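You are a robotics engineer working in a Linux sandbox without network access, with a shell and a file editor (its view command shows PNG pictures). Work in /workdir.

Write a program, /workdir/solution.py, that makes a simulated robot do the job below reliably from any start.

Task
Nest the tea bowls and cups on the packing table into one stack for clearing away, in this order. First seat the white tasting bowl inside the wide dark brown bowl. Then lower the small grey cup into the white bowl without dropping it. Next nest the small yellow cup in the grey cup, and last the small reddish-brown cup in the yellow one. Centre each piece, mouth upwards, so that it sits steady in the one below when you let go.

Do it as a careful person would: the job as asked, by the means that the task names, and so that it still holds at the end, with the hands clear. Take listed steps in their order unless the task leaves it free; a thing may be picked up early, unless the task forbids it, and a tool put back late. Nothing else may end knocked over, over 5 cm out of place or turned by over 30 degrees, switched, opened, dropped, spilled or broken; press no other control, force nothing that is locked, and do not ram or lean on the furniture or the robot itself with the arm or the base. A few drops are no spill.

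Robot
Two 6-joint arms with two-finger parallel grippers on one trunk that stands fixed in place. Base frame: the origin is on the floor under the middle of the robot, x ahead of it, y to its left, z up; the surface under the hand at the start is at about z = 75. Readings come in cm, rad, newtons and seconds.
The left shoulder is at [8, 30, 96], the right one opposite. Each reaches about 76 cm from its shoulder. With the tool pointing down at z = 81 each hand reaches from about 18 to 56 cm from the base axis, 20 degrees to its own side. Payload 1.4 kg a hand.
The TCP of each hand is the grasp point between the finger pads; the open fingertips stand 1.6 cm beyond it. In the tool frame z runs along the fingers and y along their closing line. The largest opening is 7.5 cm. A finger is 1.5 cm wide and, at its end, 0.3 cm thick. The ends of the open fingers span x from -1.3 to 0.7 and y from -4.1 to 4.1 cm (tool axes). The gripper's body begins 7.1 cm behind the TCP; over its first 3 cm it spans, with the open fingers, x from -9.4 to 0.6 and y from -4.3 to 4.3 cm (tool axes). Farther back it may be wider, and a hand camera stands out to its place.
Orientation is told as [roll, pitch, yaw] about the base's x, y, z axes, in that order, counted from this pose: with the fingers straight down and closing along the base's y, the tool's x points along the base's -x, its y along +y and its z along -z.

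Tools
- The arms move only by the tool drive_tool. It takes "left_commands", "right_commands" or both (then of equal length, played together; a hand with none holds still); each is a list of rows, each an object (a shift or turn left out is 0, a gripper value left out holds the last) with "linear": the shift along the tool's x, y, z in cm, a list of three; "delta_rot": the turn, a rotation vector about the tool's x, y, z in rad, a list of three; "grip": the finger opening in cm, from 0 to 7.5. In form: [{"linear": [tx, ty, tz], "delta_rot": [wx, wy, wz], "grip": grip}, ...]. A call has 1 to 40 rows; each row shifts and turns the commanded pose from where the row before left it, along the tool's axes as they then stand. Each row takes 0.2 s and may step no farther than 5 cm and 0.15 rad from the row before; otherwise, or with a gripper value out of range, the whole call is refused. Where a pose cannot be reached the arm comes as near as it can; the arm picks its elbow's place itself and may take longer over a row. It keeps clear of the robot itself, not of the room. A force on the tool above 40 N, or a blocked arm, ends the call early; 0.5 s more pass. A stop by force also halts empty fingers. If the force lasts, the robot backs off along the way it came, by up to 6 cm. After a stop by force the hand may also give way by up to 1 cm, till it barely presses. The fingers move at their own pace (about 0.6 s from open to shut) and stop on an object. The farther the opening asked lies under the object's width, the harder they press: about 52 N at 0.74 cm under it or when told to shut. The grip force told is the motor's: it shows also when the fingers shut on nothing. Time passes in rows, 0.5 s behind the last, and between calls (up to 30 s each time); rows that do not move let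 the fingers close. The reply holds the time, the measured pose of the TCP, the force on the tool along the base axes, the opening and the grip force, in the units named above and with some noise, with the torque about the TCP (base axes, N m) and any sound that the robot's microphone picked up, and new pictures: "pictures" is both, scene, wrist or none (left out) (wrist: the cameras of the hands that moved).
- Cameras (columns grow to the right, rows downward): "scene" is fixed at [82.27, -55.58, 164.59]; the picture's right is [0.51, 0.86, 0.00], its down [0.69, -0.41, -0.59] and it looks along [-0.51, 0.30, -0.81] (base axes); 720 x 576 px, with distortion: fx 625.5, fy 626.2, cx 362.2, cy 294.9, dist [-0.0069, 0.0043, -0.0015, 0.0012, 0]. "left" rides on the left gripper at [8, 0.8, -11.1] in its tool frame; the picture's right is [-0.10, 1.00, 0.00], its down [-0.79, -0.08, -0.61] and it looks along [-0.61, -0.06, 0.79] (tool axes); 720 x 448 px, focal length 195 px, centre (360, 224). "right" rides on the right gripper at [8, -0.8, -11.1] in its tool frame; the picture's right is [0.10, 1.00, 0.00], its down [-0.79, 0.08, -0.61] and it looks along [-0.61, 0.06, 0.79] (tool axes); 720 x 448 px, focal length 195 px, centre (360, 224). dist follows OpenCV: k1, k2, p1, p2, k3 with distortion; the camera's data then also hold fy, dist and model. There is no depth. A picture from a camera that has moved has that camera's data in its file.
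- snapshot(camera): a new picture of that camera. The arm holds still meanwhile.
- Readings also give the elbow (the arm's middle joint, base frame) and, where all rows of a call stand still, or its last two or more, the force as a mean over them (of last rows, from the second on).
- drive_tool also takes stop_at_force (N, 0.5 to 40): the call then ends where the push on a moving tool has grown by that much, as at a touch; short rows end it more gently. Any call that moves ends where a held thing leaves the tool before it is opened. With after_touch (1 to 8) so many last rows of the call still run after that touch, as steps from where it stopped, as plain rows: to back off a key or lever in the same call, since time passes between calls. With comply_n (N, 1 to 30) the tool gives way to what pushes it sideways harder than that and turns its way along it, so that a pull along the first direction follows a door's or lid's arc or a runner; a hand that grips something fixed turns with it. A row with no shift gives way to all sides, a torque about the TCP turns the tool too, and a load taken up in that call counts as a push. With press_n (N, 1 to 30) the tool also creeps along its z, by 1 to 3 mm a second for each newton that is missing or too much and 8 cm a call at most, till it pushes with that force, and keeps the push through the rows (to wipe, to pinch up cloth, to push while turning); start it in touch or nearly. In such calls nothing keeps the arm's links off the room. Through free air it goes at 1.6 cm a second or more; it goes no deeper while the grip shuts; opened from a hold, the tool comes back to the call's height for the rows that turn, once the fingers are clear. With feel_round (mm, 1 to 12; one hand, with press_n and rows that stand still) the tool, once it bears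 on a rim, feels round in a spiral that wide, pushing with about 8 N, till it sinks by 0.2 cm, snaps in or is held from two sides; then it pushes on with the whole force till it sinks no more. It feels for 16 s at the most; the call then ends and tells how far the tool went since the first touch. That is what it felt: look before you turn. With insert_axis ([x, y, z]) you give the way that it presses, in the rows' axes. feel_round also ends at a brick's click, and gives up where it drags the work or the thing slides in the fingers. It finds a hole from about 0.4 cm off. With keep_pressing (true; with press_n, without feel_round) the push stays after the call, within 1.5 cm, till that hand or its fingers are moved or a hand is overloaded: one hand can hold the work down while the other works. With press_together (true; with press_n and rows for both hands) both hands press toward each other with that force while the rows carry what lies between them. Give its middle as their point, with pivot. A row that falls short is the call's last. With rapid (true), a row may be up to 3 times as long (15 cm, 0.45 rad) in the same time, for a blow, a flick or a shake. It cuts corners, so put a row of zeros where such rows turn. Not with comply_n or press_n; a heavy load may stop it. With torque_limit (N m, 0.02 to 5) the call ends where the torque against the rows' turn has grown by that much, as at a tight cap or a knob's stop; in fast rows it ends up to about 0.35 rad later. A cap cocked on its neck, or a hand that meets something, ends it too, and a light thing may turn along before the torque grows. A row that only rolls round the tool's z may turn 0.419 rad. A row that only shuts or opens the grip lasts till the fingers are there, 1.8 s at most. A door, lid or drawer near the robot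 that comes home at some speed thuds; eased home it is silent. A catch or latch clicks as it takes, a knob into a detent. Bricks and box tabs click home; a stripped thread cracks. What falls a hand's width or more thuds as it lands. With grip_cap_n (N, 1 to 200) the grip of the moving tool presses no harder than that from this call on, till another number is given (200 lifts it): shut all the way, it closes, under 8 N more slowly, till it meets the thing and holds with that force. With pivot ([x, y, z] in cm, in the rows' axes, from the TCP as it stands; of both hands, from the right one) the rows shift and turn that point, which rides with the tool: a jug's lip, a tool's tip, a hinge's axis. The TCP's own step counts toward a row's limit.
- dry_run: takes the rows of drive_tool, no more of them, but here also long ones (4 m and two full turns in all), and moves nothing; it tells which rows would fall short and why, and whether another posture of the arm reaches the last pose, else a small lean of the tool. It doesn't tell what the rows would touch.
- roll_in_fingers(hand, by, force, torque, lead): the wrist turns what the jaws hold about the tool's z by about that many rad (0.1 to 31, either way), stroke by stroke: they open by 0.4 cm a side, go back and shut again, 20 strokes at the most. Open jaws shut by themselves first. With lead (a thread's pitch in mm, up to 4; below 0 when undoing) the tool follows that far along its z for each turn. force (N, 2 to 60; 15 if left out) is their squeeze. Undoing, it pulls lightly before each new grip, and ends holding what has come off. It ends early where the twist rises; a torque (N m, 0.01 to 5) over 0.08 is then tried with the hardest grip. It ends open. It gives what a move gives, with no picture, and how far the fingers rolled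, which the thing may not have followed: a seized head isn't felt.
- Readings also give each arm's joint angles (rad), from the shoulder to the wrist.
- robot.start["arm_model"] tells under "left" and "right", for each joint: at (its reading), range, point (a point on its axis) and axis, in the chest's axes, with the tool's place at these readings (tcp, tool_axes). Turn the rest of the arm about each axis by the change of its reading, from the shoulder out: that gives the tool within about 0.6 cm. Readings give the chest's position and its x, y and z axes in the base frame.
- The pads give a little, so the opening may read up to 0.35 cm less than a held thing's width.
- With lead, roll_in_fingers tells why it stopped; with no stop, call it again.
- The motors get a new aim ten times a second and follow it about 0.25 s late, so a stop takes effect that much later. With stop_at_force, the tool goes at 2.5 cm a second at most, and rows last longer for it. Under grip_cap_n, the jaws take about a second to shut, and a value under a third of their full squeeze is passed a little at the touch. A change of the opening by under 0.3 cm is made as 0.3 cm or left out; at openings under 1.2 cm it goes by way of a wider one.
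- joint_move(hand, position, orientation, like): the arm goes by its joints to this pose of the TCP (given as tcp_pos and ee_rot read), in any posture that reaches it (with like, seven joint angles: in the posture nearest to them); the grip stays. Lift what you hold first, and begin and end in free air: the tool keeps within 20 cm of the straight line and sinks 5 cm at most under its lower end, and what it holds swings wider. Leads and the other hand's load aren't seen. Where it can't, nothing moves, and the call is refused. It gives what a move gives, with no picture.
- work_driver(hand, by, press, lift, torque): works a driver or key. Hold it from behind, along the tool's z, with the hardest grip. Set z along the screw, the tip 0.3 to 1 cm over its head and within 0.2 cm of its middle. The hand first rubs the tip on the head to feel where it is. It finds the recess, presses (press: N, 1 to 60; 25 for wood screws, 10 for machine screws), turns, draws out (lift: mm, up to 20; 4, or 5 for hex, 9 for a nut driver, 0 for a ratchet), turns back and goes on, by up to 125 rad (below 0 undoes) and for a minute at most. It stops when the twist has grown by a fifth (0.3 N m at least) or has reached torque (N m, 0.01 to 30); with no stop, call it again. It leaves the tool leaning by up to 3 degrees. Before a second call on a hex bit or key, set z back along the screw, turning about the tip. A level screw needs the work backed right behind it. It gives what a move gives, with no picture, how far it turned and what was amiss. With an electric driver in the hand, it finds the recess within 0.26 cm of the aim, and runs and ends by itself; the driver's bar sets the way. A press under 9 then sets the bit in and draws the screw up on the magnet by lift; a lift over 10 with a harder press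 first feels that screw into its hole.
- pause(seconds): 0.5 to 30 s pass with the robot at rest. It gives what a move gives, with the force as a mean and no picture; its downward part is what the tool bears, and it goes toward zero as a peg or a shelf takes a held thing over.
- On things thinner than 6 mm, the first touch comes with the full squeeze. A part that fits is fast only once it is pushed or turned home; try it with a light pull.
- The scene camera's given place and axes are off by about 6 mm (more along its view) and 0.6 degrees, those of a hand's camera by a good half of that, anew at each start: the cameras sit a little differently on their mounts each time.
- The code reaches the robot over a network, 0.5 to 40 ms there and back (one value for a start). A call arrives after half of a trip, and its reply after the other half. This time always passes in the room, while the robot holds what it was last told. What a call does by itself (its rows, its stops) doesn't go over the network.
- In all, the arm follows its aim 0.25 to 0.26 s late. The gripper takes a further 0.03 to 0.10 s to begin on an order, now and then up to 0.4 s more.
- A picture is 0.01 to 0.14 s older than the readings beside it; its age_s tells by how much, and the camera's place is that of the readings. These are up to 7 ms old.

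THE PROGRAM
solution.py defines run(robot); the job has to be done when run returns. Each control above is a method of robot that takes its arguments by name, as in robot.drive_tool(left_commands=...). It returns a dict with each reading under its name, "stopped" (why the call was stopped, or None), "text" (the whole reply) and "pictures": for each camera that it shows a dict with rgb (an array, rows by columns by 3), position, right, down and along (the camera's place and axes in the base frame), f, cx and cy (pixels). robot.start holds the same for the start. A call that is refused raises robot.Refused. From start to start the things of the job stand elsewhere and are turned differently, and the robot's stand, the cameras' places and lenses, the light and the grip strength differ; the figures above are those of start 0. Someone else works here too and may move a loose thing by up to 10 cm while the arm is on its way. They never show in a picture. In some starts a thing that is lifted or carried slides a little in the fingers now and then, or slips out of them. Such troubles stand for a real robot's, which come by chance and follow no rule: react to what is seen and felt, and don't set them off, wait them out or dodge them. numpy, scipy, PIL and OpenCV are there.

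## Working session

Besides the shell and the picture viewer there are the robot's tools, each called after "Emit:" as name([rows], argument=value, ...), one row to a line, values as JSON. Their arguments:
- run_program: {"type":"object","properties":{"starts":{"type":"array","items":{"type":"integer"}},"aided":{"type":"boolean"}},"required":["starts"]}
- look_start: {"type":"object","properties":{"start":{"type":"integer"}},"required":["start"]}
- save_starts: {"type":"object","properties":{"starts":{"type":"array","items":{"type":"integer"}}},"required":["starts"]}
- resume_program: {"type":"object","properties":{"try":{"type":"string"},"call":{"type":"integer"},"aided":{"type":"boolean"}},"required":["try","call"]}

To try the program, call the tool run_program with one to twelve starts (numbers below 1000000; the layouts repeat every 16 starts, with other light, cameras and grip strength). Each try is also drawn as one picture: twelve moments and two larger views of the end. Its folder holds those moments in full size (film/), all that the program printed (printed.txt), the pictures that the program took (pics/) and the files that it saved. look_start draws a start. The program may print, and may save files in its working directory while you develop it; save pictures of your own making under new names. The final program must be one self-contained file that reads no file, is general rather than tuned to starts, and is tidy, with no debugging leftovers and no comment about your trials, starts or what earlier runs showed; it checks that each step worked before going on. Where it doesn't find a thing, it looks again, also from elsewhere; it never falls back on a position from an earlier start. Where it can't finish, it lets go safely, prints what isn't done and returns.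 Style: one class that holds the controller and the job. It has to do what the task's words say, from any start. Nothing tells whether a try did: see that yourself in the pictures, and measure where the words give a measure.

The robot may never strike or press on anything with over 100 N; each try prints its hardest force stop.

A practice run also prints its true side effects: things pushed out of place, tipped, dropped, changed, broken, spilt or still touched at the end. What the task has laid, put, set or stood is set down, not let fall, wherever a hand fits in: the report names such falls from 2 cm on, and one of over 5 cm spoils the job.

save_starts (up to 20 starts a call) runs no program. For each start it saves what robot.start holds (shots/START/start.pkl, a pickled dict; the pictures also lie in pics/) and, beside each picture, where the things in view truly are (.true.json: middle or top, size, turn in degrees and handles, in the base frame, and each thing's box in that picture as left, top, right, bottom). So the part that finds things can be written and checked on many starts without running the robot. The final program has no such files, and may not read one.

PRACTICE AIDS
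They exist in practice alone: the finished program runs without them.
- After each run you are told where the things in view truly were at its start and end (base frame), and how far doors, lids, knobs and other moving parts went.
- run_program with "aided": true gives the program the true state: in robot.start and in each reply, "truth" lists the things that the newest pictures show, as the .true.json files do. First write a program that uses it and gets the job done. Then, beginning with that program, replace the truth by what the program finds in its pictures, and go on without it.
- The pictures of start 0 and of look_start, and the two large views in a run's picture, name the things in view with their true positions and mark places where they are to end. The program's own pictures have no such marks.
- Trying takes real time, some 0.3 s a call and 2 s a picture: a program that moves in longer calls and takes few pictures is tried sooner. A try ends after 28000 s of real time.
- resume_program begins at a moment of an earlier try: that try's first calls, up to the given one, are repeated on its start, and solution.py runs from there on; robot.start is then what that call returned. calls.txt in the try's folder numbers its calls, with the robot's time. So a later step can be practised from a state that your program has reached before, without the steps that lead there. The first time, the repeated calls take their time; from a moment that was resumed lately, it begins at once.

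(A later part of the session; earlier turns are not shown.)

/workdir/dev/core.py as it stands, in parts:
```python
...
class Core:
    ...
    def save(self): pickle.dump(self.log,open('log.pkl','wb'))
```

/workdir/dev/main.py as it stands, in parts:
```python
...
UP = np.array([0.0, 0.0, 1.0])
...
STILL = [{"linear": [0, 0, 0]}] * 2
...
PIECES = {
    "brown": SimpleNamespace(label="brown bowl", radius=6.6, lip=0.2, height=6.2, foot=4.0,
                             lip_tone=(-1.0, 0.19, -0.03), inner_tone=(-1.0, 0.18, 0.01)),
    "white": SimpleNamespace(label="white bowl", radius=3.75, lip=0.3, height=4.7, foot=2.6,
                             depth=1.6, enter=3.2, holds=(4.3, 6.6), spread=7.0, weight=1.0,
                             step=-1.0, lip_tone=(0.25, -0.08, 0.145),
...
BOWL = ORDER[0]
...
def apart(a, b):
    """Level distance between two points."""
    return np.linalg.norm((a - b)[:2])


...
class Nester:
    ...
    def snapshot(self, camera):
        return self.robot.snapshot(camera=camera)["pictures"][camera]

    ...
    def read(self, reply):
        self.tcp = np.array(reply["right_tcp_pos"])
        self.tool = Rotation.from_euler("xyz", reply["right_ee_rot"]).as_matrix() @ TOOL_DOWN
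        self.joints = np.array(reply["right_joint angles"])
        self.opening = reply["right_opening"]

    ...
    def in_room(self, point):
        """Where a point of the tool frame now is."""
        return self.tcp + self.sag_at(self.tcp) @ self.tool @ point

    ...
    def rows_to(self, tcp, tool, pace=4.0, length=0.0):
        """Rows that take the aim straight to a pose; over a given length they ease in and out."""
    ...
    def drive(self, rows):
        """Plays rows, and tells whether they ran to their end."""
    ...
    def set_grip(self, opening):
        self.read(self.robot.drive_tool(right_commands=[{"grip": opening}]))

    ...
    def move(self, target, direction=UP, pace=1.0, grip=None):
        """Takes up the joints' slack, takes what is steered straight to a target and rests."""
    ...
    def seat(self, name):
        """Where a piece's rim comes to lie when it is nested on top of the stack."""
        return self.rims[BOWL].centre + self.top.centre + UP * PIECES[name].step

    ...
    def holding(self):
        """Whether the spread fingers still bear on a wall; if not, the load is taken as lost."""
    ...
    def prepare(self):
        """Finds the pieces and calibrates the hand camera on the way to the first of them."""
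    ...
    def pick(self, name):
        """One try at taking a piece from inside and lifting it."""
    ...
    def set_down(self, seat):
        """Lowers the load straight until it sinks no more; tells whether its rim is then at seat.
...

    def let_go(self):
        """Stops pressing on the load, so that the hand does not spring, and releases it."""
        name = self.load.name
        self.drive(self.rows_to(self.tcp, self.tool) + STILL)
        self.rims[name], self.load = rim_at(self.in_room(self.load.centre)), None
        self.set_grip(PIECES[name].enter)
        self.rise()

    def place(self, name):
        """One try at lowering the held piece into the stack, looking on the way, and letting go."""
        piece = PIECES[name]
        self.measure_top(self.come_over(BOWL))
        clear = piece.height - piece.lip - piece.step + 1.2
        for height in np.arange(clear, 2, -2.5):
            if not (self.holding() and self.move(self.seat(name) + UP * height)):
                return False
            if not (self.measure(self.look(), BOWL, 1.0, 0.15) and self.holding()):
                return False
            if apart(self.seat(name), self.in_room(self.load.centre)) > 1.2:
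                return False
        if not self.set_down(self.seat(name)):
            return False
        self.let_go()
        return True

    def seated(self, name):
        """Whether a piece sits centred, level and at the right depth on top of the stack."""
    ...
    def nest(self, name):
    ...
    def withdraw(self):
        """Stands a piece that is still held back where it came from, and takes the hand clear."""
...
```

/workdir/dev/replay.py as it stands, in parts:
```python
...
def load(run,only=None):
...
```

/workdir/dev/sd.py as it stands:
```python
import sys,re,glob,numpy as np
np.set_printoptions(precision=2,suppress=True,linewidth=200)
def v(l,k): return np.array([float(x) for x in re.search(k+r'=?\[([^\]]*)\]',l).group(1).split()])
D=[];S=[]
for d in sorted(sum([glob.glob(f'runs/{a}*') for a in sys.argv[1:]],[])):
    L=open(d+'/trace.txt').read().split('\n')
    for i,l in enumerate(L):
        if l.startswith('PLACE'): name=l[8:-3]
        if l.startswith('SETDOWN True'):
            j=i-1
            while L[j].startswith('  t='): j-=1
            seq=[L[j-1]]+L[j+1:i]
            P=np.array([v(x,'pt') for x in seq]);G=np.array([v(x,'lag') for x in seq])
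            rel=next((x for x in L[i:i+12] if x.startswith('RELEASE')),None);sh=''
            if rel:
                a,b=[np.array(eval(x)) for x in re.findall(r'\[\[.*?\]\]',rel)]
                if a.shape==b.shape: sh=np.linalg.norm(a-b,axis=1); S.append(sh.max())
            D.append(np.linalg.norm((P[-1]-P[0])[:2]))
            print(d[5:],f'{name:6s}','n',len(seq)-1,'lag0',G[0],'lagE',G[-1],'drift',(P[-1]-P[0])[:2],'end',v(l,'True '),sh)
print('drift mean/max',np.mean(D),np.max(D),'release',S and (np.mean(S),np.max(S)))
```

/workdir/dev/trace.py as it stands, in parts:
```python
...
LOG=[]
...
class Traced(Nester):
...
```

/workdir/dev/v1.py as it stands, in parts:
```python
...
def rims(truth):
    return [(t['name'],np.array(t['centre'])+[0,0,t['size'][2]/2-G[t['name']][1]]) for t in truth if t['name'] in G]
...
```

```bash
cd /workdir; python3 dev/sd.py 029 | cut -c5-; echo; awk '/PLACE \(.grey/{c++} c==1' runs/029_start40/trace.txt | sed -n 1,36p | cut -c1-150; echo; awk '/PLACE \(.red/{c++} c==1' runs/029_start47012/trace.txt | grep -v "^  t=.*n=[1-9][0-9]" | sed -n 1,28p | sed 's/TRUE.*(.tea c., \(\[[^]]*\], [0-9]*\))\]$/TRUE last \1/' | cut -c1-150
```

```text
start1610 white  n 4 lag0 [-0.03  0.07  0.2 ] lagE [-0.08  0.07  0.4 ] drift [0.02 0.01] end [ 0.06 -0.    0.04] [0. 0.]
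start1610 grey   n 6 lag0 [-0.24  0.14 -0.01] lagE [0.27 0.01 0.54] drift [0.14 0.01] end [ 0.41  0.13 -0.25] [0. 0. 0.]
start1610 yellow n 4 lag0 [-0.    0.04  0.41] lagE [0.06 0.01 0.69] drift [ 0.03 -0.01] end [-0.11 -0.02  0.17] [0.  0.  0.  0.1]
start1610 red    n 4 lag0 [0.14 0.02 0.34] lagE [ 0.29 -0.05  0.58] drift [ 0.08 -0.06] end [-0.03 -0.08 -0.09] [0. 0. 0. 0. 0.]
start1612 white  n 6 lag0 [-0.04  0.04  0.16] lagE [ 0.02 -0.08  0.45] drift [ 0.03 -0.05] end [ 0.13  0.05 -0.24] [0.1 0. ]
start1612 grey   n 4 lag0 [-0.06  0.01  0.24] lagE [ 0.13 -0.02  0.52] drift [0. 0.] end [-0.18  0.04 -0.07] [0. 0. 0.]
start1612 yellow n 4 lag0 [-0.7   0.27 -0.69] lagE [-0.04 -0.02  0.45] drift [-0.07 -0.02] end [-0.18 -0.06  0.09] [0. 0. 0. 0.]
start1612 red    n 5 lag0 [-0.15 -0.07  0.3 ] lagE [ 0.22 -0.17  0.68] drift [ 0.16 -0.11] end [-0.05 -0.07 -0.01] [0.  0.  0.1 0.  0. ]
start24 white  n 4 lag0 [-0.17  0.02  0.29] lagE [-0.38  0.06  0.36] drift [-0.18  0.  ] end [-0.27 -0.   -0.02] [0. 0.]
start24 grey   n 5 lag0 [-0.48  0.13  0.13] lagE [ 0.24 -0.02  0.79] drift [0.05 0.04] end [-0.01  0.07 -0.08] [0. 0. 0.]
start24 yellow n 4 lag0 [-0.11  0.04  0.38] lagE [ 0.24 -0.06  0.72] drift [ 0.14 -0.05] end [-0.02  0.09  0.05] [0. 0. 0. 0.]
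start24 red    n 6 lag0 [-0.09  0.15  0.53] lagE [ 0.4  -0.04  0.9 ] drift [ 0.25 -0.02] end [ 0.07  0.06 -0.05] [0. 0. 0. 0. 0.]
start40 white  n 6 lag0 [-0.13  0.07  0.2 ] lagE [-0.08 -0.02  0.63] drift [0.02 0.01] end [-0.04 -0.01 -0.12] [0. 0.]
start40 grey   n 5 lag0 [-0.31 -0.    0.05] lagE [-0.02 -0.04  0.66] drift [-0.02 -0.01] end [ 0.02 -0.02 -0.04] [0.51 0.   0.54]
start40 grey   n 4 lag0 [-0.02  0.09  0.3 ] lagE [ 0.16 -0.04  0.67] drift [ 0.02 -0.04] end [-0.1   0.03 -0.02] [0. 0. 0.]
start40 yellow n 4 lag0 [-0.08  0.04  0.15] lagE [0.35 0.   0.79] drift [0.17 0.02] end [-0.03 -0.02  0.06] [0.  0.  0.  0.1]
start40 red    n 3 lag0 [0.11 0.11 0.36] lagE [0.25 0.08 0.51] drift [ 0.07 -0.01] end [ 0.07 -0.05 -0.03] [0.  0.  0.  0.1 0. ]
start47012 white  n 4 lag0 [-0.79  0.21 -0.97] lagE [-0.14  0.09  0.37] drift [-0.03  0.01] end [-0.2   0.01 -0.05] [0. 0.]
start47012 grey   n 5 lag0 [-0.18  0.08  0.08] lagE [ 0.16 -0.01  0.74] drift [ 0.02 -0.01] end [ 0.19 -0.04  0.07] [0. 0. 0.]
start47012 yellow n 3 lag0 [ 0.1  -0.02  0.2 ] lagE [ 0.1  -0.1   0.61] drift [ 0.04 -0.06] end [-0.04 -0.02  0.18] [0.  0.  0.  0.1]
start47012 red    n 3 lag0 [ 0.13 -0.05  0.38] lagE [ 0.07 -0.05  0.64] drift [-0.06 -0.01] end [-0.18 -0.06  0.11] [0.  0.  0.1 0.1 0.3]
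start47012 red    n 4 lag0 [ 0.07 -0.09  0.39] lagE [ 0.47 -0.13  0.7 ] drift [ 0.16 -0.01] end [-0.01 -0.09 -0.04] [0. 0. 0. 0. 0.]
start58203 white  n 4 lag0 [-0.2   0.01  0.23] lagE [-0.43  0.03  0.47] drift [-0.18 -0.06] end [-0.31 -0.05  0.03] [0. 0.]
start58203 grey   n 7 lag0 [ 0.09 -0.13  0.4 ] lagE [ 0.27 -0.06  0.92] drift [ 0.2  -0.04] end [ 0.18 -0.12 -0.12] [0. 0. 0.]
start58203 yellow n 6 lag0 [-0.02  0.28  0.26] lagE [-0.05  0.05  0.87] drift [-0.04  0.01] end [0.12 0.02 0.12] [0.  0.  0.  0.1]
start58203 red    n 5 lag0 [ 0.23 -0.11  0.5 ] lagE [ 0.41 -0.12  0.85] drift [ 0.1  -0.01] end [ 0.03 -0.14 -0.11] [0.  0.  0.  0.  0.1]
t mean/max 0.09527283365940963 0.2507987240796893 release (np.float64(0.06301986464282529), np.float64(0.5385164807134488))

PLACE ('grey',)
  t=96.9 n=37 pt=[ 47.81 -37.24  87.75] lag=[-0.19  0.19 -0.65] lean=23 F=[ 4.6 -0.5 -1. ] op=3.46
      move [-16.15 -16.94   0.04] err [-0.06  0.07 -0.15] tilt [-0.2 -0.1]
   TRUE [('tasti', [47.7, -37.0, 77.9], 0), ('slop ', [47.7, -37.1, 78.1], 0), ('tea c', [47.5, -37.1, 86.4], 6), ('tea c', [43.8, -50.5, 76.7], 0), (
   load grey [-0.61 -0.04  0.25] d [-0.01 -0.04 -0.16] 5.8  
   #11 see brown [ 47.74 -37.32  81.21] d=[-0.12 -0.02  0.04] n=[0.3 0. ] q=0.74 seen=0.72 sag=[-0.1  2.2]
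   #12 see white [ 47.79 -37.21  80.09] d=[ 0.02 -0.01 -0.01] n=[0.1 0.1] q=0.89 seen=0.82 sag=[-0.1  2. ]
  t=100.6 n=9 pt=[ 47.7  -37.26  84.31] lag=[-0.17  0.08 -0.04] lean=19 F=[-3.9  1.6 -0.7] op=3.48
      move [ 0.03  0.06 -3.44] err [-0.09 -0.05 -0.15] tilt [0.1 0.1]
   TRUE [('tasti', [47.7, -37.0, 77.9], 0), ('slop ', [47.7, -37.1, 78.1], 0), ('tea c', [47.4, -37.0, 82.9], 1), ('tea c', [43.8, -50.5, 76.7], 0), (
   load grey [-0.55 -0.04  0.19] d [ 0.06  0.   -0.06] 0.5  
   #13 see brown [ 47.81 -37.34  81.13] d=[ 0.04 -0.02 -0.08] n=[0.8 0.1] q=0.72 seen=0.67 sag=[-0.1  2. ]
  t=103.9 n=8 pt=[ 47.78 -37.23  81.77] lag=[-0.02 -0.05  0.25] lean=19 F=[-1.   0.5  0. ] op=3.48
      move [ 0.25  0.03 -2.47] err [-0.09 -0.   -0.13] tilt [0.1 0.2]
   TRUE [('tasti', [47.7, -37.0, 77.9], 0), ('slop ', [47.7, -37.1, 78.1], 0), ('tea c', [47.5, -37.1, 80.3], 0), ('tea c', [43.8, -50.5, 76.7], 0), (
   load grey [-0.55  0.02  0.14] d [-0.    0.05 -0.04] 1.2  
   #14 see brown [ 47.87 -37.3   81.14] d=[ 0.01  0.03 -0.  ] n=[ 0.3 -0.1] q=0.73 seen=0.69 sag=[0.2 1.1]
  t=107.2 n=8 pt=[ 47.93 -37.2   79.96] lag=[-0.31 -0.    0.05] lean=18 F=[-4.6  0.1  0.4] op=3.48
      move [ 0.11 -0.01 -1.8 ] err [ 0.04 -0.01 -0.05] tilt [-0.2  0.2]
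  t=108.3 n=3 pt=[ 48.06 -37.21  79.83] lag=[ 0.17 -0.04  0.41] lean=18 F=[-0.6 -0.1  0.7] op=3.48
  t=109.3 n=2 pt=[ 47.82 -37.2   79.52] lag=[ 0.06 -0.04  0.3 ] lean=18 F=[ 0.5 -0.8  2. ] op=3.48
  t=110.2 n=2 pt=[ 47.85 -37.19  79.3 ] lag=[-0.15 -0.02  0.29] lean=18 F=[-3.9 -0.4  2. ] op=3.48
  t=111.2 n=2 pt=[ 47.89 -37.2   79.28] lag=[-0.08 -0.02  0.47] lean=18 F=[-4.1  0.1  2. ] op=3.5
  t=112.1 n=2 pt=[ 47.91 -37.21  79.28] lag=[-0.02 -0.04  0.66] lean=18 F=[-2.6  0.2  3.4] op=3.5
SETDOWN True [ 0.02 -0.02 -0.04] F [-2.6  0.2  3.4]
  t=113.3 n=3 pt=[ 47.91 -37.26  79.32] lag=[ 0.   -0.05  0.04] lean=18 F=[-1.5 -0.1  0.5] op=3.5
  t=114.4 grip 1.6 -> 1.51 pt=[ 47.91 -37.15  77.79]
  t=117.6 n=13 pt=[ 47.84 -37.08  85.81] lag=[-0.24 -0.01 -0.77] lean=17 F=[ 0.4 -0.4 -2.7] op=1.51
      move [0.   0.   8.21] err [-0.07  0.07 -0.19] tilt [-0.  -0.1]
RELEASE [[47.7, -37.0], [47.7, -37.1], [47.6, -37.1]] [[47.8, -37.5], [47.7, -37.1], [47.8, -37.6]]
  t=119.2 n=5 pt=[ 47.92 -37.42  86.06] lag=[-0.04  0.15 -0.23] lean=17 F=[-2.6  2.  -1.3] op=1.51
      move [ 0.03 -0.22  0.19] err [ 0.05 -0.11  0.06] tilt [-0.1 -0.1]
   TRUE [('tasti', [47.8, -37.5, 77.9], 0), ('slop ', [47.7, -37.1, 78.1], 0), ('tea c', [47.8, -37.6, 77.8], 0), ('tea c', [43.8, -50.5, 76.7], 0), (
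   #15 see brown [ 47.94 -37.4   81.16] d=[ 0.06 -0.1   0.02] n=[0.2 0.2] q=0.77 seen=0.89 sag=[0.1 0.8]
   #16 see grey [ 48.13 -37.96  79.19] d=[ 0.16 -0.69 -0.15] n=[-1.2 -0.4] q=0.86 seen=1.00 sag=[0.3 0.7]
SEATED grey False

PLACE ('red',)
      move [-16.38  11.26   0.59] err [ 0.14 -0.1   0.06] tilt [ 0.1 -0.1]
   TRUE last [39.3, -38.8, 86.6], 2
   load red [-0.53  0.01  0.09] d [ 0.04  0.09 -0.12] 1.3  
   #24 see brown [ 39.18 -38.76  81.  ] d=[-0.13  0.05 -0.04] n=[ 0.2 -0.1] q=0.79 seen=0.72 sag=[-0.8  0.7]
   #25 see yellow [ 39.31 -38.82  81.18] d=[ 0.03 -0.02  0.  ] n=[-2.2 -0.2] q=0.84 seen=0.75 sag=[-0.9  0.5]
      move [-0.09 -0.02 -2.51] err [-0.12  0.07 -0.2 ] tilt [ 0.5 -0.2]
   TRUE last [39.1, -38.7, 84.0], 1
   load red [-0.49 -0.    0.04] d [ 0.04 -0.01 -0.04] 0.2  
   #26 see brown [ 39.19 -38.79  80.97] d=[-0.01 -0.02 -0.03] n=[ 0.2 -0.2] q=0.79 seen=0.68 sag=[-0.9  0.5]
      move [ 0.18 -0.11 -1.54] err [-0.12 -0.05 -0.12] tilt [ 0.3 -0.1]
SETDOWN True [-0.18 -0.06  0.11] F [-2.1 -0.5  3. ]
  t=198.1 grip 1.6 -> 1.64 pt=[ 39.04 -38.86  81.71]
      move [0.   0.   4.29] err [ 0.12 -0.01  0.21] tilt [ 0.2 -0.3]
RELEASE [[38.9, -38.8], [39.0, -38.8], [39.1, -38.8], [39.1, -38.8], [39.1, -38.8]] [[38.9, -38.8], [39.0, -38.8], [39.1, -38.7], [39.1, -38.7], [39.1
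      move [ 0.04  0.06 -0.21] err [ 0.09 -0.03  0.14] tilt [0.1 0.1]
   TRUE last [39.1, -38.5, 81.9], 9
   #27 see brown [ 39.25 -38.81  80.97] d=[ 0.05 -0.   -0.01] n=[ 0.3 -0.1] q=0.81 seen=0.88 sag=[-1.   0.2]
   #28 see red [ 39.24 -38.73  83.31] d=[-0.16  0.13  0.16] n=[-4.2 -7.2] q=0.86 seen=0.87 sag=[-1.  -0.1]
SEATED red False
PICK ('red',)
      move [-0.07  0.11 -0.15] err [-0.26  0.08 -0.21] tilt [ 0.9 -0.2]
   TRUE last [39.1, -38.5, 81.9], 9
   #29 see red [ 39.2  -38.74  83.29] d=[-0.04 -0.01 -0.02] n=[-4.9 -7.7] q=0.79 seen=0.84 sag=[-1.  -0.1]
      move [ 0.1  -0.28 -1.1 ] err [-0.09 -0.01 -0.1 ] tilt [0.5 0.2]
   TRUE last [39.1, -38.5, 81.9], 9
   #30 see red [ 39.25 -38.87  83.42] d=[ 0.05 -0.13  0.13] n=[-6.  -7.6] q=0.81 seen=0.81 sag=[-1.  -0.1]
      move [ 0.38  0.22 -2.29] err [-0.21  0.23 -0.24] tilt [ 0.5 -0.6]
```

```bash
cd /workdir; cat > dev/kick.py <<'EOF'

def run(robot):
    s=Traced(robot); s.prepare(); s.nest('white')
    name='grey'; piece=PIECES[name]
    s.pick(name); keep=s.load
    lg=s.let_go; s.let_go=lambda: None
    s.place(name); seat=s.seat(name)
    def tr():
        r=robot.snapshot(camera='right')['truth']
        return np.array([[*t['centre'][:2],next(v for k,v in t.items() if 'turn' in k or k=='yaw')] for t in r if t['name'] in('tasting bowl','tea cup') and apart(np.array(t['centre']),s.tcp)<5])
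    out={0:[],1:[]}
    for k in range(60):
        m=k%2
        s.drive(s.rows_to(s.tcp,s.tool)+STILL)
        a=tr(); t0=s.t; o=s.opening
        if m==0: s.set_grip(piece.enter)
        else:
            s.drive([{'grip':float(g)} for g in np.arange(o+.5,o-.5,-.31)]+[{'grip':piece.enter}])
        b=tr(); d=b-a
        out[m].append((round(float(np.linalg.norm(d[:,:2],axis=1).max()),1),int(abs(d[:,2]).max())))
        if k<2: print(m,s.t-t0)
        s.set_grip(piece.spread)
        if not s.holding(): print('lost',k); break
        s.move(seat+UP*2.5); s.set_down(seat)
    for m in out: print(m,' '.join(f'{a}/{b}' for a,b in out[m]))
    lg()
EOF
cat dev/main.py dev/trace.py dev/kick.py > solution.py; python3 -c "
import json;print(json.load(open('shots/47012/pics/000_right.true.json'))[0] if isinstance(json.load(open('shots/47012/pics/000_right.true.json')),list) else str(json.load(open('shots/47012/pics/000_right.true.json')))[:400])"
```

```text
{'time_s': 0.0, 'things': [{'name': 'tasting bowl', 'centre': [38.2, -14.4, 77.3], 'size': [8.1, 8.1, 4.7], 'yaw': 26.0, 'tilt': 0, 'foot_top_z': [75.0, 79.7], 'box': [433, 188, 477, 227]}, {'name': 'slop bowl', 'centre': [39.0, -38.8, 78.1], 'size': [14.0, 14.0, 6.2], 'yaw': -3.0, 'tilt': 0, 'foot_top_z': [75.0, 81.2], 'box': [293, 168, 369, 235]}, {'name': 'tea cup', 'centre': [58.8, -25.6, 76.7
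```

Emit:
run_program(starts=[40,47012], aided=true)

```text
start 40: the program crashed; ended at 930 s after 544 calls; force stops 0; side effects: none; picture: runs/030_start40/film.png
truly, at the start (base frame, cm): tasting bowl middle [43.4, -6.6, 77.3], turned 170.0 degrees; slop bowl middle [47.7, -37.1, 78.1], turned -87.0 degrees; tea cup middle [63.8, -20.6, 76.7], turned 90.0 degrees; tea cup middle [43.8, -50.5, 76.7], turned -140.0 degrees; tea cup middle [61.3, -44.9, 76.7], turned -176.0 degrees; display turntable plug middle [42.0, 49.0, 85.0], turned 90.0 degrees; display turntable cord middle [45.6, 44.8, 76.6]; tea cloth middle [46.9, 11.4, 75.1], its own corners [[53.0, -0.8, 75.1], [56.4, 20.6, 75.1], [41.4, 23.2, 75.1], [38.0, 1.8, 75.2]], 100% lying open; turntable plate middle [58.5, 37.0, 79.0], turned to -0.0 degrees (shut 0.0, open 360.0); display turntable middle [59.8, 37.0, 76.7], turned 90.0 degrees; teapot lid middle [57.5, -17.0, 81.0], turned 122.0 degrees; teapot middle [56.9, -17.7, 77.8], turned 52.0 degrees; tea jar middle [61.7, -31.3, 78.3], turned 90.0 degrees; rubber stamp middle [47.0, -65.0, 78.9], turned 90.0 degrees; cork stopper middle [69.1, -33.3, 81.6], turned 90.0 degrees
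truly, at the end (base frame, cm): tasting bowl middle [45.7, -28.8, 77.9], turned 144.0 degrees; slop bowl middle [45.9, -28.6, 78.1], turned -84.0 degrees; tea cup middle [45.6, -29.0, 77.8], turned 74.0 degrees; tea cup middle [43.8, -50.5, 76.7], turned -140.0 degrees; tea cup middle [61.3, -44.9, 76.7], turned -176.0 degrees; teapot lid middle [57.3, -17.0, 81.0], turned 120.0 degrees; teapot middle [56.7, -17.7, 77.8], turned 50.0 degrees; tea jar middle [61.7, -31.3, 78.3], turned 90.0 degrees; cork stopper middle [69.1, -33.3, 81.6], turned 90.0 degrees; tea caddy middle [69.1, -33.3, 78.2], turned 90.0 degrees; clay teapot middle [70.9, -26.0, 77.7], turned -16.0 degrees; teapot middle [64.2, -11.0, 77.9], turned 3.0 degrees; clay teapot lid middle [71.9, -26.2, 80.7], turned 90.0 degrees; teapot lid middle [65.2, -10.9, 81.2], turned 162.0 degrees; display turntable plug middle [42.0, 49.0, 85.0], turned 90.0 degrees; display turntable cord middle [45.6, 44.8, 76.6]
truly, parts that move: turntable plate turns from 0 (shut) to 360 (open) degrees: -0 at the start, -0 to -0 on the way, -0 at the end
The white bowl is 0.3 cm off centre, -0.1 cm above its seat and tilted by 0 degrees.
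0 1.2000000000000028
1 6.799999999999983
lost 43
0 0.1/0 0.0/0 0.0/0 0.0/0 0.1/0 0.1/0 0.0/0 0.0/1 0.0/0 0.1/0 0.0/0 0.0/0 0.0/0 0.0/0 0.1/0 0.0/0 0.0/0 0.1/0 0.1/0 0.0/0 0.1/0 0.1/0
1 0.1/0 0.1/0 0.1/1 0.0/0 0.0/1 0.1/1 0.1/0 0.0/0 0.1/0 0.1/0 0.0/1 0.9/33 0.0/1 0.0/0 0.0/0 0.1/0 0.0/0 0.0/0 0.0/0 0.0/0 0.0/0 0.2/1
Traceback (most recent call last):
  File "solution.py", line 894, in run
    lg()
    ~~^^
  File "solution.py", line 853, in let_go
    super().let_go()
    ~~~~~~~~~~~~~~^^
  File "solution.py", line 719, in let_go
    name = self.load.name
           ^^^^^^^^^^^^^^
AttributeError: 'NoneType' object has no attribute 'name'

start 47012: the program ran to its end; ended at 1250 s after 748 calls; force stops 0; side effects: none; picture: runs/030_start47012/film.png
truly, at the start (base frame, cm): tasting bowl middle [38.2, -14.4, 77.3], turned 26.0 degrees; slop bowl middle [39.0, -38.8, 78.1], turned -3.0 degrees; tea cup middle [58.8, -25.6, 76.7], turned 90.0 degrees; tea cup middle [39.7, -55.8, 76.7], turned 152.0 degrees; tea cup middle [55.5, -49.5, 76.7], turned -55.0 degrees; display turntable plug middle [37.0, 44.0, 85.0], turned 90.0 degrees; display turntable cord middle [40.6, 39.8, 76.6]; turntable plate middle [53.5, 32.0, 79.0], turned to -0.0 degrees (shut 0.0, open 360.0); display turntable middle [54.8, 32.0, 76.7], turned 90.0 degrees; teapot lid middle [52.5, -22.0, 81.0], turned 122.0 degrees; teapot middle [51.9, -22.7, 77.8], turned 52.0 degrees; tea cloth middle [41.9, 6.4, 75.1], its own corners [[48.0, -5.8, 75.1], [51.4, 15.6, 75.1], [36.4, 18.2, 75.1], [33.0, -3.2, 75.2]], 100% lying open; tea jar middle [56.7, -36.3, 78.3], turned 90.0 degrees; turntable key middle [63.0, 32.0, 77.5], slid to -0.0 (shut 0.0, open 0.2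); kettle base plug middle [37.0, 66.0, 85.0], turned 90.0 degrees; cork stopper middle [64.1, -38.3, 81.6], turned 90.0 degrees
truly, at the end (base frame, cm): tasting bowl middle [39.5, -38.7, 77.9], turned -19.0 degrees; slop bowl middle [39.1, -38.8, 78.1], turned -3.0 degrees; tea cup middle [39.3, -38.7, 77.8], turned 58.0 degrees; tea cup middle [39.7, -55.8, 76.7], turned 152.0 degrees; tea cup middle [55.5, -49.5, 76.7], turned -55.0 degrees; tea jar middle [56.7, -36.3, 78.3], turned 90.0 degrees; display turntable plug middle [37.0, 44.0, 85.0], turned 90.0 degrees; teapot lid middle [52.5, -22.0, 81.0], turned 122.0 degrees; teapot middle [51.9, -22.7, 77.8], turned 51.0 degrees; cork stopper middle [64.1, -38.3, 81.6], turned 90.0 degrees; tea caddy middle [64.1, -38.3, 78.2], turned 90.0 degrees; display turntable cord middle [40.6, 39.8, 76.6]; clay teapot lid middle [66.9, -31.2, 80.7], turned 90.0 degrees; clay teapot middle [65.9, -31.0, 77.7], turned -16.0 degrees; turntable plate middle [53.5, 32.0, 79.0], turned to -0.0 degrees (shut 0.0, open 360.0); teapot lid middle [60.2, -15.9, 81.2], turned 162.0 degrees
truly, parts that move: turntable plate turns from 0 (shut) to 360 (open) degrees: -0 at the start, -0 to -0 on the way, -0 at the end; turntable key slides from 0 (shut) to 2 (open) mm: -0 at the start, -0 to -0 on the way, -0 at the end
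The white bowl is 0.0 cm off centre, -0.1 cm above its seat and tilted by 1 degrees.
0 1.2000000000000028
1 6.5
0 0.1/0 0.0/0 0.0/0 0.0/0 0.0/0 0.0/0 0.0/0 0.0/0 0.0/0 0.0/0 0.0/0 0.0/0 0.0/0 0.0/0 0.1/0 0.0/1 0.0/0 0.1/0 0.0/0 0.2/4 0.0/0 0.0/0 0.0/0 0.0/1 0.1/1 0.1/1 0.1/1 0.0/0 0.1/0 0.1/1
1 0.0/0 0.0/1 0.0/0 0.0/0 0.1/0 0.0/0 0.0/0 0.0/0 0.0/0 0.0/0 0.1/0 0.0/0 0.0/0 0.0/0 0.0/0 0.1/1 0.0/0 0.0/1 0.1/2 0.3/10 0.1/0 0.0/0 0.1/0 0.1/1 0.0/1 0.0/1 0.0/0 0.0/1 0.1/0 0.0/0
```

```bash
cd /workdir; grep -n "see brown" runs/030_start40/trace.txt | head -4 | cut -c1-100; grep "grip 5.2" runs/030_start40/trace.txt | awk '{print $5,$NF}' | tr '\n' ' '; echo; grep "grip 5.2" runs/030_start47012/trace.txt | awk '{print $5,$NF}' | tr '\n' ' '; echo; grep -n SETDOWN runs/030_start40/trace.txt | sed -n 24,26p; n=$(grep -n SETDOWN runs/030_start40/trace.txt | sed -n 25p | cut -d: -f1); sed -n "$((n-4)),$((n+5))p" runs/030_start40/trace.txt | cut -c1-140
```

```text
grep: runs/030_start40/trace.txt: No such file or directory
grep: runs/030_start40/trace.txt: No such file or directory
grep: runs/030_start47012/trace.txt: No such file or directory
grep: runs/030_start40/trace.txt: No such file or directory
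grep: runs/030_start40/trace.txt: No such file or directory
sed: invalid option -- '4'
Usage: sed [OPTION]... {script-only-if-no-other-script} [input-file]...

  -n, --quiet, --silent
                 suppress automatic printing of pattern space
      --debug
                 annotate program execution
  -e script, --expression=script
                 add the script to the commands to be executed
  -f script-file, --file=script-file
                 add the contents of script-file to the commands to be executed
  --follow-symlinks
                 follow symlinks when processing in place
  -i[SUFFIX], --in-place[=SUFFIX]
                 edit files in place (makes backup if SUFFIX supplied)
  -l N, --line-length=N
                 specify the desired line-wrap length for the 'l' command
  --posix
                 disable all GNU extensions.
  -E, -r, --regexp-extended
                 use extended regular expressions in the script
                 (for portability use POSIX -E).
  -s, --separate
                 consider files as separate rather than as a single,
                 continuous long stream.
      --sandbox
                 operate in sandbox mode (disable e/r/w commands).
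  -u, --unbuffered
                 load minimal amounts of data from the input files and flush
                 the output buffers more often
  -z, --null-data
                 separate lines by NUL characters
      --help     display this help and exit
      --version  output version information and exit

If no -e, --expression, -f, or --file option is given, then the first
non-option argument is taken as the sed script to interpret.  All
remaining arguments are names of input files; if no input files are
specified, then the standard input is read.

GNU sed home page: <https://www.gnu.org/software/sed/>.
General help using GNU software: <https://www.gnu.org/gethelp/>.
```

```bash
cd /workdir; python3 - <<'EOF'
from PIL import Image, ImageDraw
import glob
d='runs/030_start40/pics/'
F=sorted(glob.glob(d+'*_right.png'),key=lambda f:int(f[len(d):].split('_')[0]))
print(len(F))
base=len(F)-2*44
ks=[F[base],F[base+46],F[base+47],F[-4],F[-2],F[-1]]
S=Image.new('RGB',(1200,600))
for i,k in enumerate(ks):
    im=Image.open(k).crop((280,150,440,270)).resize((400,300),Image.BICUBIC)
    ImageDraw.Draw(im).text((5,5),k[len(d):],fill='yellow'); S.paste(im,((i%3)*400,(i//3)*300))
S.save('tmp/s.png')
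EOF
```

```text
108
```

View /workdir/tmp/s.png

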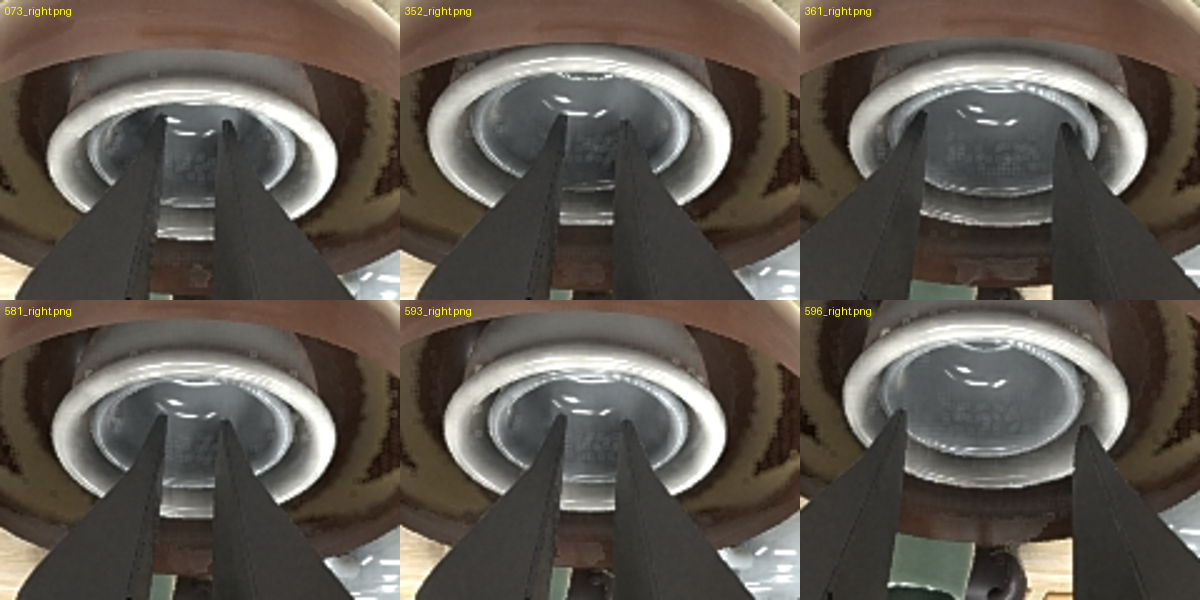

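```bash
cd /workdir; python3 - <<'EOF'
p='dev/main.py'
s=open(p).read()
def rep(a,b):
    global s
    assert s.count(a)==1,a
    s=s.replace(a,b)
rep('''        if not self.set_down(self.seat(name)):
            return False
        self.let_go()
''','''        if not self.set_down(self.seat(name)):
            return False
        if piece.step < 0 and np.linalg.norm(self.top.centre[:2]) > 0.5:
            self.centre_stack()
        self.let_go()
''')
rep('''    def let_go(self):
''','''    def centre_stack(self):
        """Slides the piece in which the load stands to the middle of the brown bowl."""
        self.top.centre[:2] = 0
        self.move(np.r_[self.rims[BOWL].centre[:2], self.in_room(self.load.centre)[2]], pace=0.3)

    def let_go(self):
''')
open(p,'w').write(s)
EOF
cat > dev/offc.py <<'EOF'

class Off(Traced):
    off=np.zeros(3)
    def seat(s,name): return super().seat(name)+(s.off if name=='white' else 0)
def run(robot):
    s=Off(robot); s.prepare()
    a=float(robot.start['pictures']['scene']['position'][0])*1000%6.28
    s.off=np.array([np.cos(a),np.sin(a),0])*1.0; print('offset',s.off)
    try:
        s.nest('white'); s.nest('grey'); s.withdraw()
    finally: open('trace.txt','w').write('\n'.join(LOG))
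EOF
cat dev/main.py dev/trace.py dev/offc.py > solution.py
```

```text
(no output)
```

Emit:
run_program(starts=[1601,1602,1608,1612], aided=true)

```text
start 1601: the program ran to its end; ended at 154 s after 85 calls; force stops 0; side effects: none; picture: runs/031_start1601/film.png
truly, at the start (base frame, cm): tasting bowl middle [38.4, -18.1, 77.3], turned -172.0 degrees; slop bowl middle [41.3, -37.4, 78.1], turned -178.0 degrees; tea cup middle [58.8, -20.6, 76.7], turned 90.0 degrees; tea cup middle [42.6, -50.4, 76.7], turned -175.0 degrees; tea cup middle [55.8, -46.8, 76.7], turned -178.0 degrees; display turntable plug middle [37.0, 49.0, 85.0], turned 90.0 degrees; display turntable cord middle [40.6, 44.8, 76.6]; turntable plate middle [53.5, 37.0, 79.0], turned to -0.0 degrees (shut 0.0, open 360.0); tea cloth middle [41.9, 11.4, 75.1], its own corners [[48.0, -0.8, 75.1], [51.4, 20.6, 75.1], [36.4, 23.2, 75.1], [33.0, 1.8, 75.2]], 100% lying open; display turntable middle [54.8, 37.0, 76.7], turned 90.0 degrees; teapot lid middle [52.5, -17.0, 81.0], turned 122.0 degrees; tea jar middle [56.7, -31.3, 78.3], turned 90.0 degrees; teapot middle [51.9, -17.7, 77.8], turned 52.0 degrees; turntable key middle [63.0, 37.0, 77.5], slid to -0.0 (shut 0.0, open 0.2); rubber stamp middle [42.0, -65.0, 78.9], turned 90.0 degrees; worn gift box lid middle [60.7, 5.3, 82.0], turned 92.0 degrees
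truly, at the end (base frame, cm): tasting bowl middle [41.6, -38.0, 77.9], turned 153.0 degrees; slop bowl middle [41.3, -37.4, 78.1], turned -178.0 degrees; tea cup middle [41.5, -37.8, 77.8], turned 68.0 degrees; tea cup middle [42.6, -50.4, 76.7], turned -175.0 degrees; tea cup middle [55.8, -46.8, 76.7], turned -178.0 degrees; display turntable plug middle [37.0, 49.0, 85.0], turned 90.0 degrees; teapot lid middle [52.5, -17.0, 81.0], turned 122.0 degrees; display turntable cord middle [40.6, 44.8, 76.6]; tea jar middle [56.7, -31.3, 78.3], turned 90.0 degrees; teapot middle [51.9, -17.7, 77.8], turned 51.0 degrees; turntable plate middle [53.5, 37.0, 79.0], turned to -0.0 degrees (shut 0.0, open 360.0); tea cloth middle [41.9, 11.4, 75.1], its own corners [[48.0, -0.8, 75.1], [51.4, 20.6, 75.1], [36.4, 23.2, 75.1], [33.0, 1.8, 75.2]], 100% lying open; cork stopper middle [64.1, -33.3, 81.6], turned 90.0 degrees; display turntable middle [54.8, 37.0, 76.7], turned 90.0 degrees; tea caddy middle [64.1, -33.3, 78.2], turned 90.0 degrees; clay teapot lid middle [66.9, -26.2, 80.7], turned 90.0 degrees
truly, parts that move: turntable plate turns from 0 (shut) to 360 (open) degrees: -0 at the start, -0 to -0 on the way, -0 at the end; turntable key slides from 0 (shut) to 2 (open) mm: -0 at the start, -0 to -0 on the way, -0 at the end
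offset [ 0.5  -0.86  0.  ]
The white bowl is 0.2 cm off centre, -0.2 cm above its seat and tilted by 1 degrees.
The grey cup is 0.8 cm off centre, -0.0 cm above its seat and tilted by 2 degrees.
The grey cup is 0.5 cm off centre, -0.0 cm above its seat and tilted by 2 degrees.

start 1602: the program ran to its end; ended at 125 s after 65 calls; force stops 0; side effects: none; picture: runs/031_start1602/film.png
truly, at the start (base frame, cm): tasting bowl middle [39.0, -15.0, 77.3], turned 90.0 degrees; slop bowl middle [40.0, -36.0, 78.1], turned -156.0 degrees; tea cup middle [58.8, -20.6, 76.7], turned 90.0 degrees; tea cup middle [38.4, -52.8, 76.7], turned 106.0 degrees; tea cup middle [57.1, -46.3, 76.7], turned 29.0 degrees; display turntable plug middle [37.0, 49.0, 85.0], turned 90.0 degrees; display turntable cord middle [40.6, 44.8, 76.6]; turntable plate middle [53.5, 37.0, 79.0], turned to -0.0 degrees (shut 0.0, open 360.0); tea cloth middle [41.9, 11.4, 75.1], its own corners [[48.0, -0.8, 75.1], [51.4, 20.6, 75.1], [36.4, 23.2, 75.1], [33.0, 1.8, 75.2]], 100% lying open; display turntable middle [54.8, 37.0, 76.7], turned 90.0 degrees; teapot lid middle [52.5, -17.0, 81.0], turned 122.0 degrees; teapot middle [51.9, -17.7, 77.8], turned 52.0 degrees; tea jar middle [56.7, -31.3, 78.3], turned 90.0 degrees; cork stopper middle [64.1, -33.3, 81.6], turned 90.0 degrees; rubber stamp middle [42.0, -65.0, 78.9], turned 90.0 degrees; worn gift box lid middle [60.7, 5.3, 82.0], turned 92.0 degrees
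truly, at the end (base frame, cm): tasting bowl middle [40.7, -36.2, 77.9], turned 56.0 degrees; slop bowl middle [40.0, -36.0, 78.1], turned -156.0 degrees; tea cup middle [40.5, -36.2, 77.8], turned 69.0 degrees; tea cup middle [38.4, -52.8, 76.7], turned 106.0 degrees; tea cup middle [57.1, -46.3, 76.7], turned 29.0 degrees; display turntable plug middle [37.0, 49.0, 85.0], turned 90.0 degrees; teapot lid middle [52.5, -17.0, 81.0], turned 122.0 degrees; tea jar middle [56.7, -31.3, 78.3], turned 90.0 degrees; teapot middle [51.9, -17.7, 77.8], turned 51.0 degrees; turntable plate middle [53.5, 37.0, 79.0], turned to -0.0 degrees (shut 0.0, open 360.0); tea cloth middle [41.9, 11.4, 75.1], its own corners [[48.0, -0.8, 75.1], [51.4, 20.6, 75.1], [36.4, 23.2, 75.1], [33.0, 1.8, 75.2]], 100% lying open; display turntable middle [54.8, 37.0, 76.7], turned 90.0 degrees; cork stopper middle [64.1, -33.3, 81.6], turned 90.0 degrees; tea caddy middle [64.1, -33.3, 78.2], turned 90.0 degrees; clay teapot lid middle [66.9, -26.2, 80.7], turned 90.0 degrees; teapot lid middle [60.2, -10.9, 81.2], turned 162.0 degrees
truly, parts that move: turntable plate turns from 0 (shut) to 360 (open) degrees: -0 at the start, -0 to -0 on the way, -0 at the end
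offset [ 0.9  -0.43  0.  ]
The white bowl is 0.3 cm off centre, +0.1 cm above its seat and tilted by 1 degrees.
The grey cup is 0.5 cm off centre, -0.1 cm above its seat and tilted by 1 degrees.

start 1608: the program ran to its end; ended at 119 s after 60 calls; force stops 0; side effects: none; picture: runs/031_start1608/film.png
truly, at the start (base frame, cm): tasting bowl middle [43.4, -6.6, 77.3], turned 170.0 degrees; slop bowl middle [47.7, -37.1, 78.1], turned -87.0 degrees; tea cup middle [63.8, -20.6, 76.7], turned 90.0 degrees; tea cup middle [43.8, -50.5, 76.7], turned -140.0 degrees; tea cup middle [61.3, -44.9, 76.7], turned -176.0 degrees; display turntable plug middle [42.0, 49.0, 85.0], turned 90.0 degrees; display turntable cord middle [45.6, 44.7, 76.6]; turntable plate middle [58.5, 37.0, 79.0], turned to -0.0 degrees (shut 0.0, open 360.0); tea cloth middle [46.9, 11.3, 75.1], its own corners [[53.0, -0.9, 75.1], [56.4, 20.6, 75.1], [41.4, 23.2, 75.1], [38.0, 1.8, 75.2]], 100% lying open; display turntable middle [59.8, 37.0, 76.7], turned 90.0 degrees; rubber stamp middle [47.0, -65.0, 78.9], turned 90.0 degrees; tea jar middle [61.7, -31.3, 78.3], turned 90.0 degrees; teapot lid middle [57.5, -17.0, 81.0], turned 122.0 degrees
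truly, at the end (base frame, cm): tasting bowl middle [48.3, -37.4, 77.9], turned 128.0 degrees; slop bowl middle [47.7, -37.1, 78.1], turned -87.0 degrees; tea cup middle [48.1, -37.3, 77.8], turned 71.0 degrees; tea cup middle [43.8, -50.5, 76.7], turned -140.0 degrees; tea cup middle [61.3, -44.9, 76.7], turned -176.0 degrees; display turntable plug middle [42.0, 49.0, 85.0], turned 90.0 degrees; teapot lid middle [57.5, -17.0, 81.0], turned 122.0 degrees; display turntable cord middle [45.6, 44.7, 76.6]; tea jar middle [61.7, -31.3, 78.3], turned 90.0 degrees; teapot middle [56.9, -17.7, 77.8], turned 51.0 degrees; turntable plate middle [58.5, 37.0, 79.0], turned to -0.0 degrees (shut 0.0, open 360.0); tea cloth middle [46.9, 11.3, 75.1], its own corners [[53.0, -0.9, 75.1], [56.4, 20.6, 75.1], [41.4, 23.2, 75.1], [38.0, 1.8, 75.2]], 100% lying open; cork stopper middle [69.1, -33.3, 81.6], turned 90.0 degrees; display turntable middle [59.8, 37.0, 76.7], turned 90.0 degrees; tea caddy middle [69.1, -33.3, 78.2], turned 90.0 degrees; rubber stamp middle [47.0, -65.0, 78.9], turned 90.0 degrees
truly, parts that move: turntable plate turns from 0 (shut) to 360 (open) degrees: -0 at the start, -0 to -0 on the way, -0 at the end
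offset [ 0.9  -0.43  0.  ]
The white bowl is 0.1 cm off centre, +0.1 cm above its seat and tilted by 0 degrees.
The grey cup is 0.4 cm off centre, -0.1 cm above its seat and tilted by 1 degrees.

start 1612: the program crashed; ended at 154 s after 108 calls; force stops 0; side effects: none; picture: runs/031_start1612/film.png
truly, at the start (base frame, cm): tasting bowl middle [39.2, -13.9, 77.3], turned 95.0 degrees; slop bowl middle [38.6, -42.5, 78.1], turned 159.0 degrees; tea cup middle [58.8, -25.6, 76.7], turned 90.0 degrees; tea cup middle [40.1, -56.4, 76.7], turned -2.0 degrees; tea cup middle [55.9, -48.1, 76.7], turned 68.0 degrees; display turntable plug middle [37.0, 44.0, 85.0], turned 90.0 degrees; display turntable cord middle [40.6, 39.8, 76.6]; turntable plate middle [53.5, 32.0, 79.0], turned to -0.0 degrees (shut 0.0, open 360.0); display turntable middle [54.8, 32.0, 76.7], turned 90.0 degrees; teapot lid middle [52.5, -22.0, 81.0], turned 122.0 degrees; teapot middle [51.9, -22.7, 77.8], turned 52.0 degrees; tea cloth middle [41.9, 6.4, 75.1], its own corners [[48.0, -5.8, 75.1], [51.4, 15.6, 75.1], [36.4, 18.2, 75.1], [33.0, -3.2, 75.2]], 100% lying open; tea jar middle [56.7, -36.3, 78.3], turned 90.0 degrees; kettle base plug middle [37.0, 66.0, 85.0], turned 90.0 degrees; cork stopper middle [64.1, -38.3, 81.6], turned 90.0 degrees; teapot lid middle [60.2, -15.9, 81.2], turned 162.0 degrees
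truly, at the end (base frame, cm): tasting bowl middle [38.7, -43.5, 77.9], turned 44.0 degrees; slop bowl middle [38.6, -42.5, 78.1], turned 159.0 degrees; tea cup middle [58.8, -25.6, 76.7], turned 90.0 degrees; tea cup middle [40.1, -56.4, 76.7], turned -2.0 degrees; tea cup middle [55.9, -48.1, 76.7], turned 68.0 degrees; teapot lid middle [52.5, -22.0, 81.0], turned 122.0 degrees; teapot middle [51.9, -22.7, 77.8], turned 52.0 degrees; teapot lid middle [60.2, -15.9, 81.2], turned 162.0 degrees; teapot middle [59.2, -16.0, 77.9], turned 3.0 degrees; display turntable plug middle [37.0, 44.0, 85.0], turned 90.0 degrees; tea jar middle [56.7, -36.3, 78.3], turned 90.0 degrees; worn gift box lid middle [60.7, 0.3, 82.0], turned 92.0 degrees; clay teapot lid middle [66.9, -31.2, 80.7], turned 90.0 degrees; clay teapot middle [65.9, -31.0, 77.7], turned -16.0 degrees; display turntable cord middle [40.6, 39.8, 76.6]; worn gift box middle [60.7, 0.3, 78.9], turned 92.0 degrees
truly, parts that move: turntable plate turns from 0 (shut) to 360 (open) degrees: -0 at the start, -0 to -0 on the way, -0 at the end
offset [ 0.05 -1.    0.  ]
Traceback (most recent call last):
  File "solution.py", line 885, in run
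    s.nest('white'); s.nest('grey'); s.withdraw()
    ~~~~~~^^^^^^^^^
  File "solution.py", line 765, in nest
    if (self.holding() or self.pick(name)) and self.place(name) and self.seated(name):
                                                                    ~~~~~~~~~~~^^^^^^
  File "solution.py", line 865, in seated
    r=super().seated(name); P('SEATED',name,r)
  File "solution.py", line 751, in seated
    view = self.come_over(BOWL)
  File "solution.py", line 655, in come_over
    raise RuntimeError(f"the hand does not get above the {PIECES[name].label}")
RuntimeError: the hand does not get above the brown bowl
```

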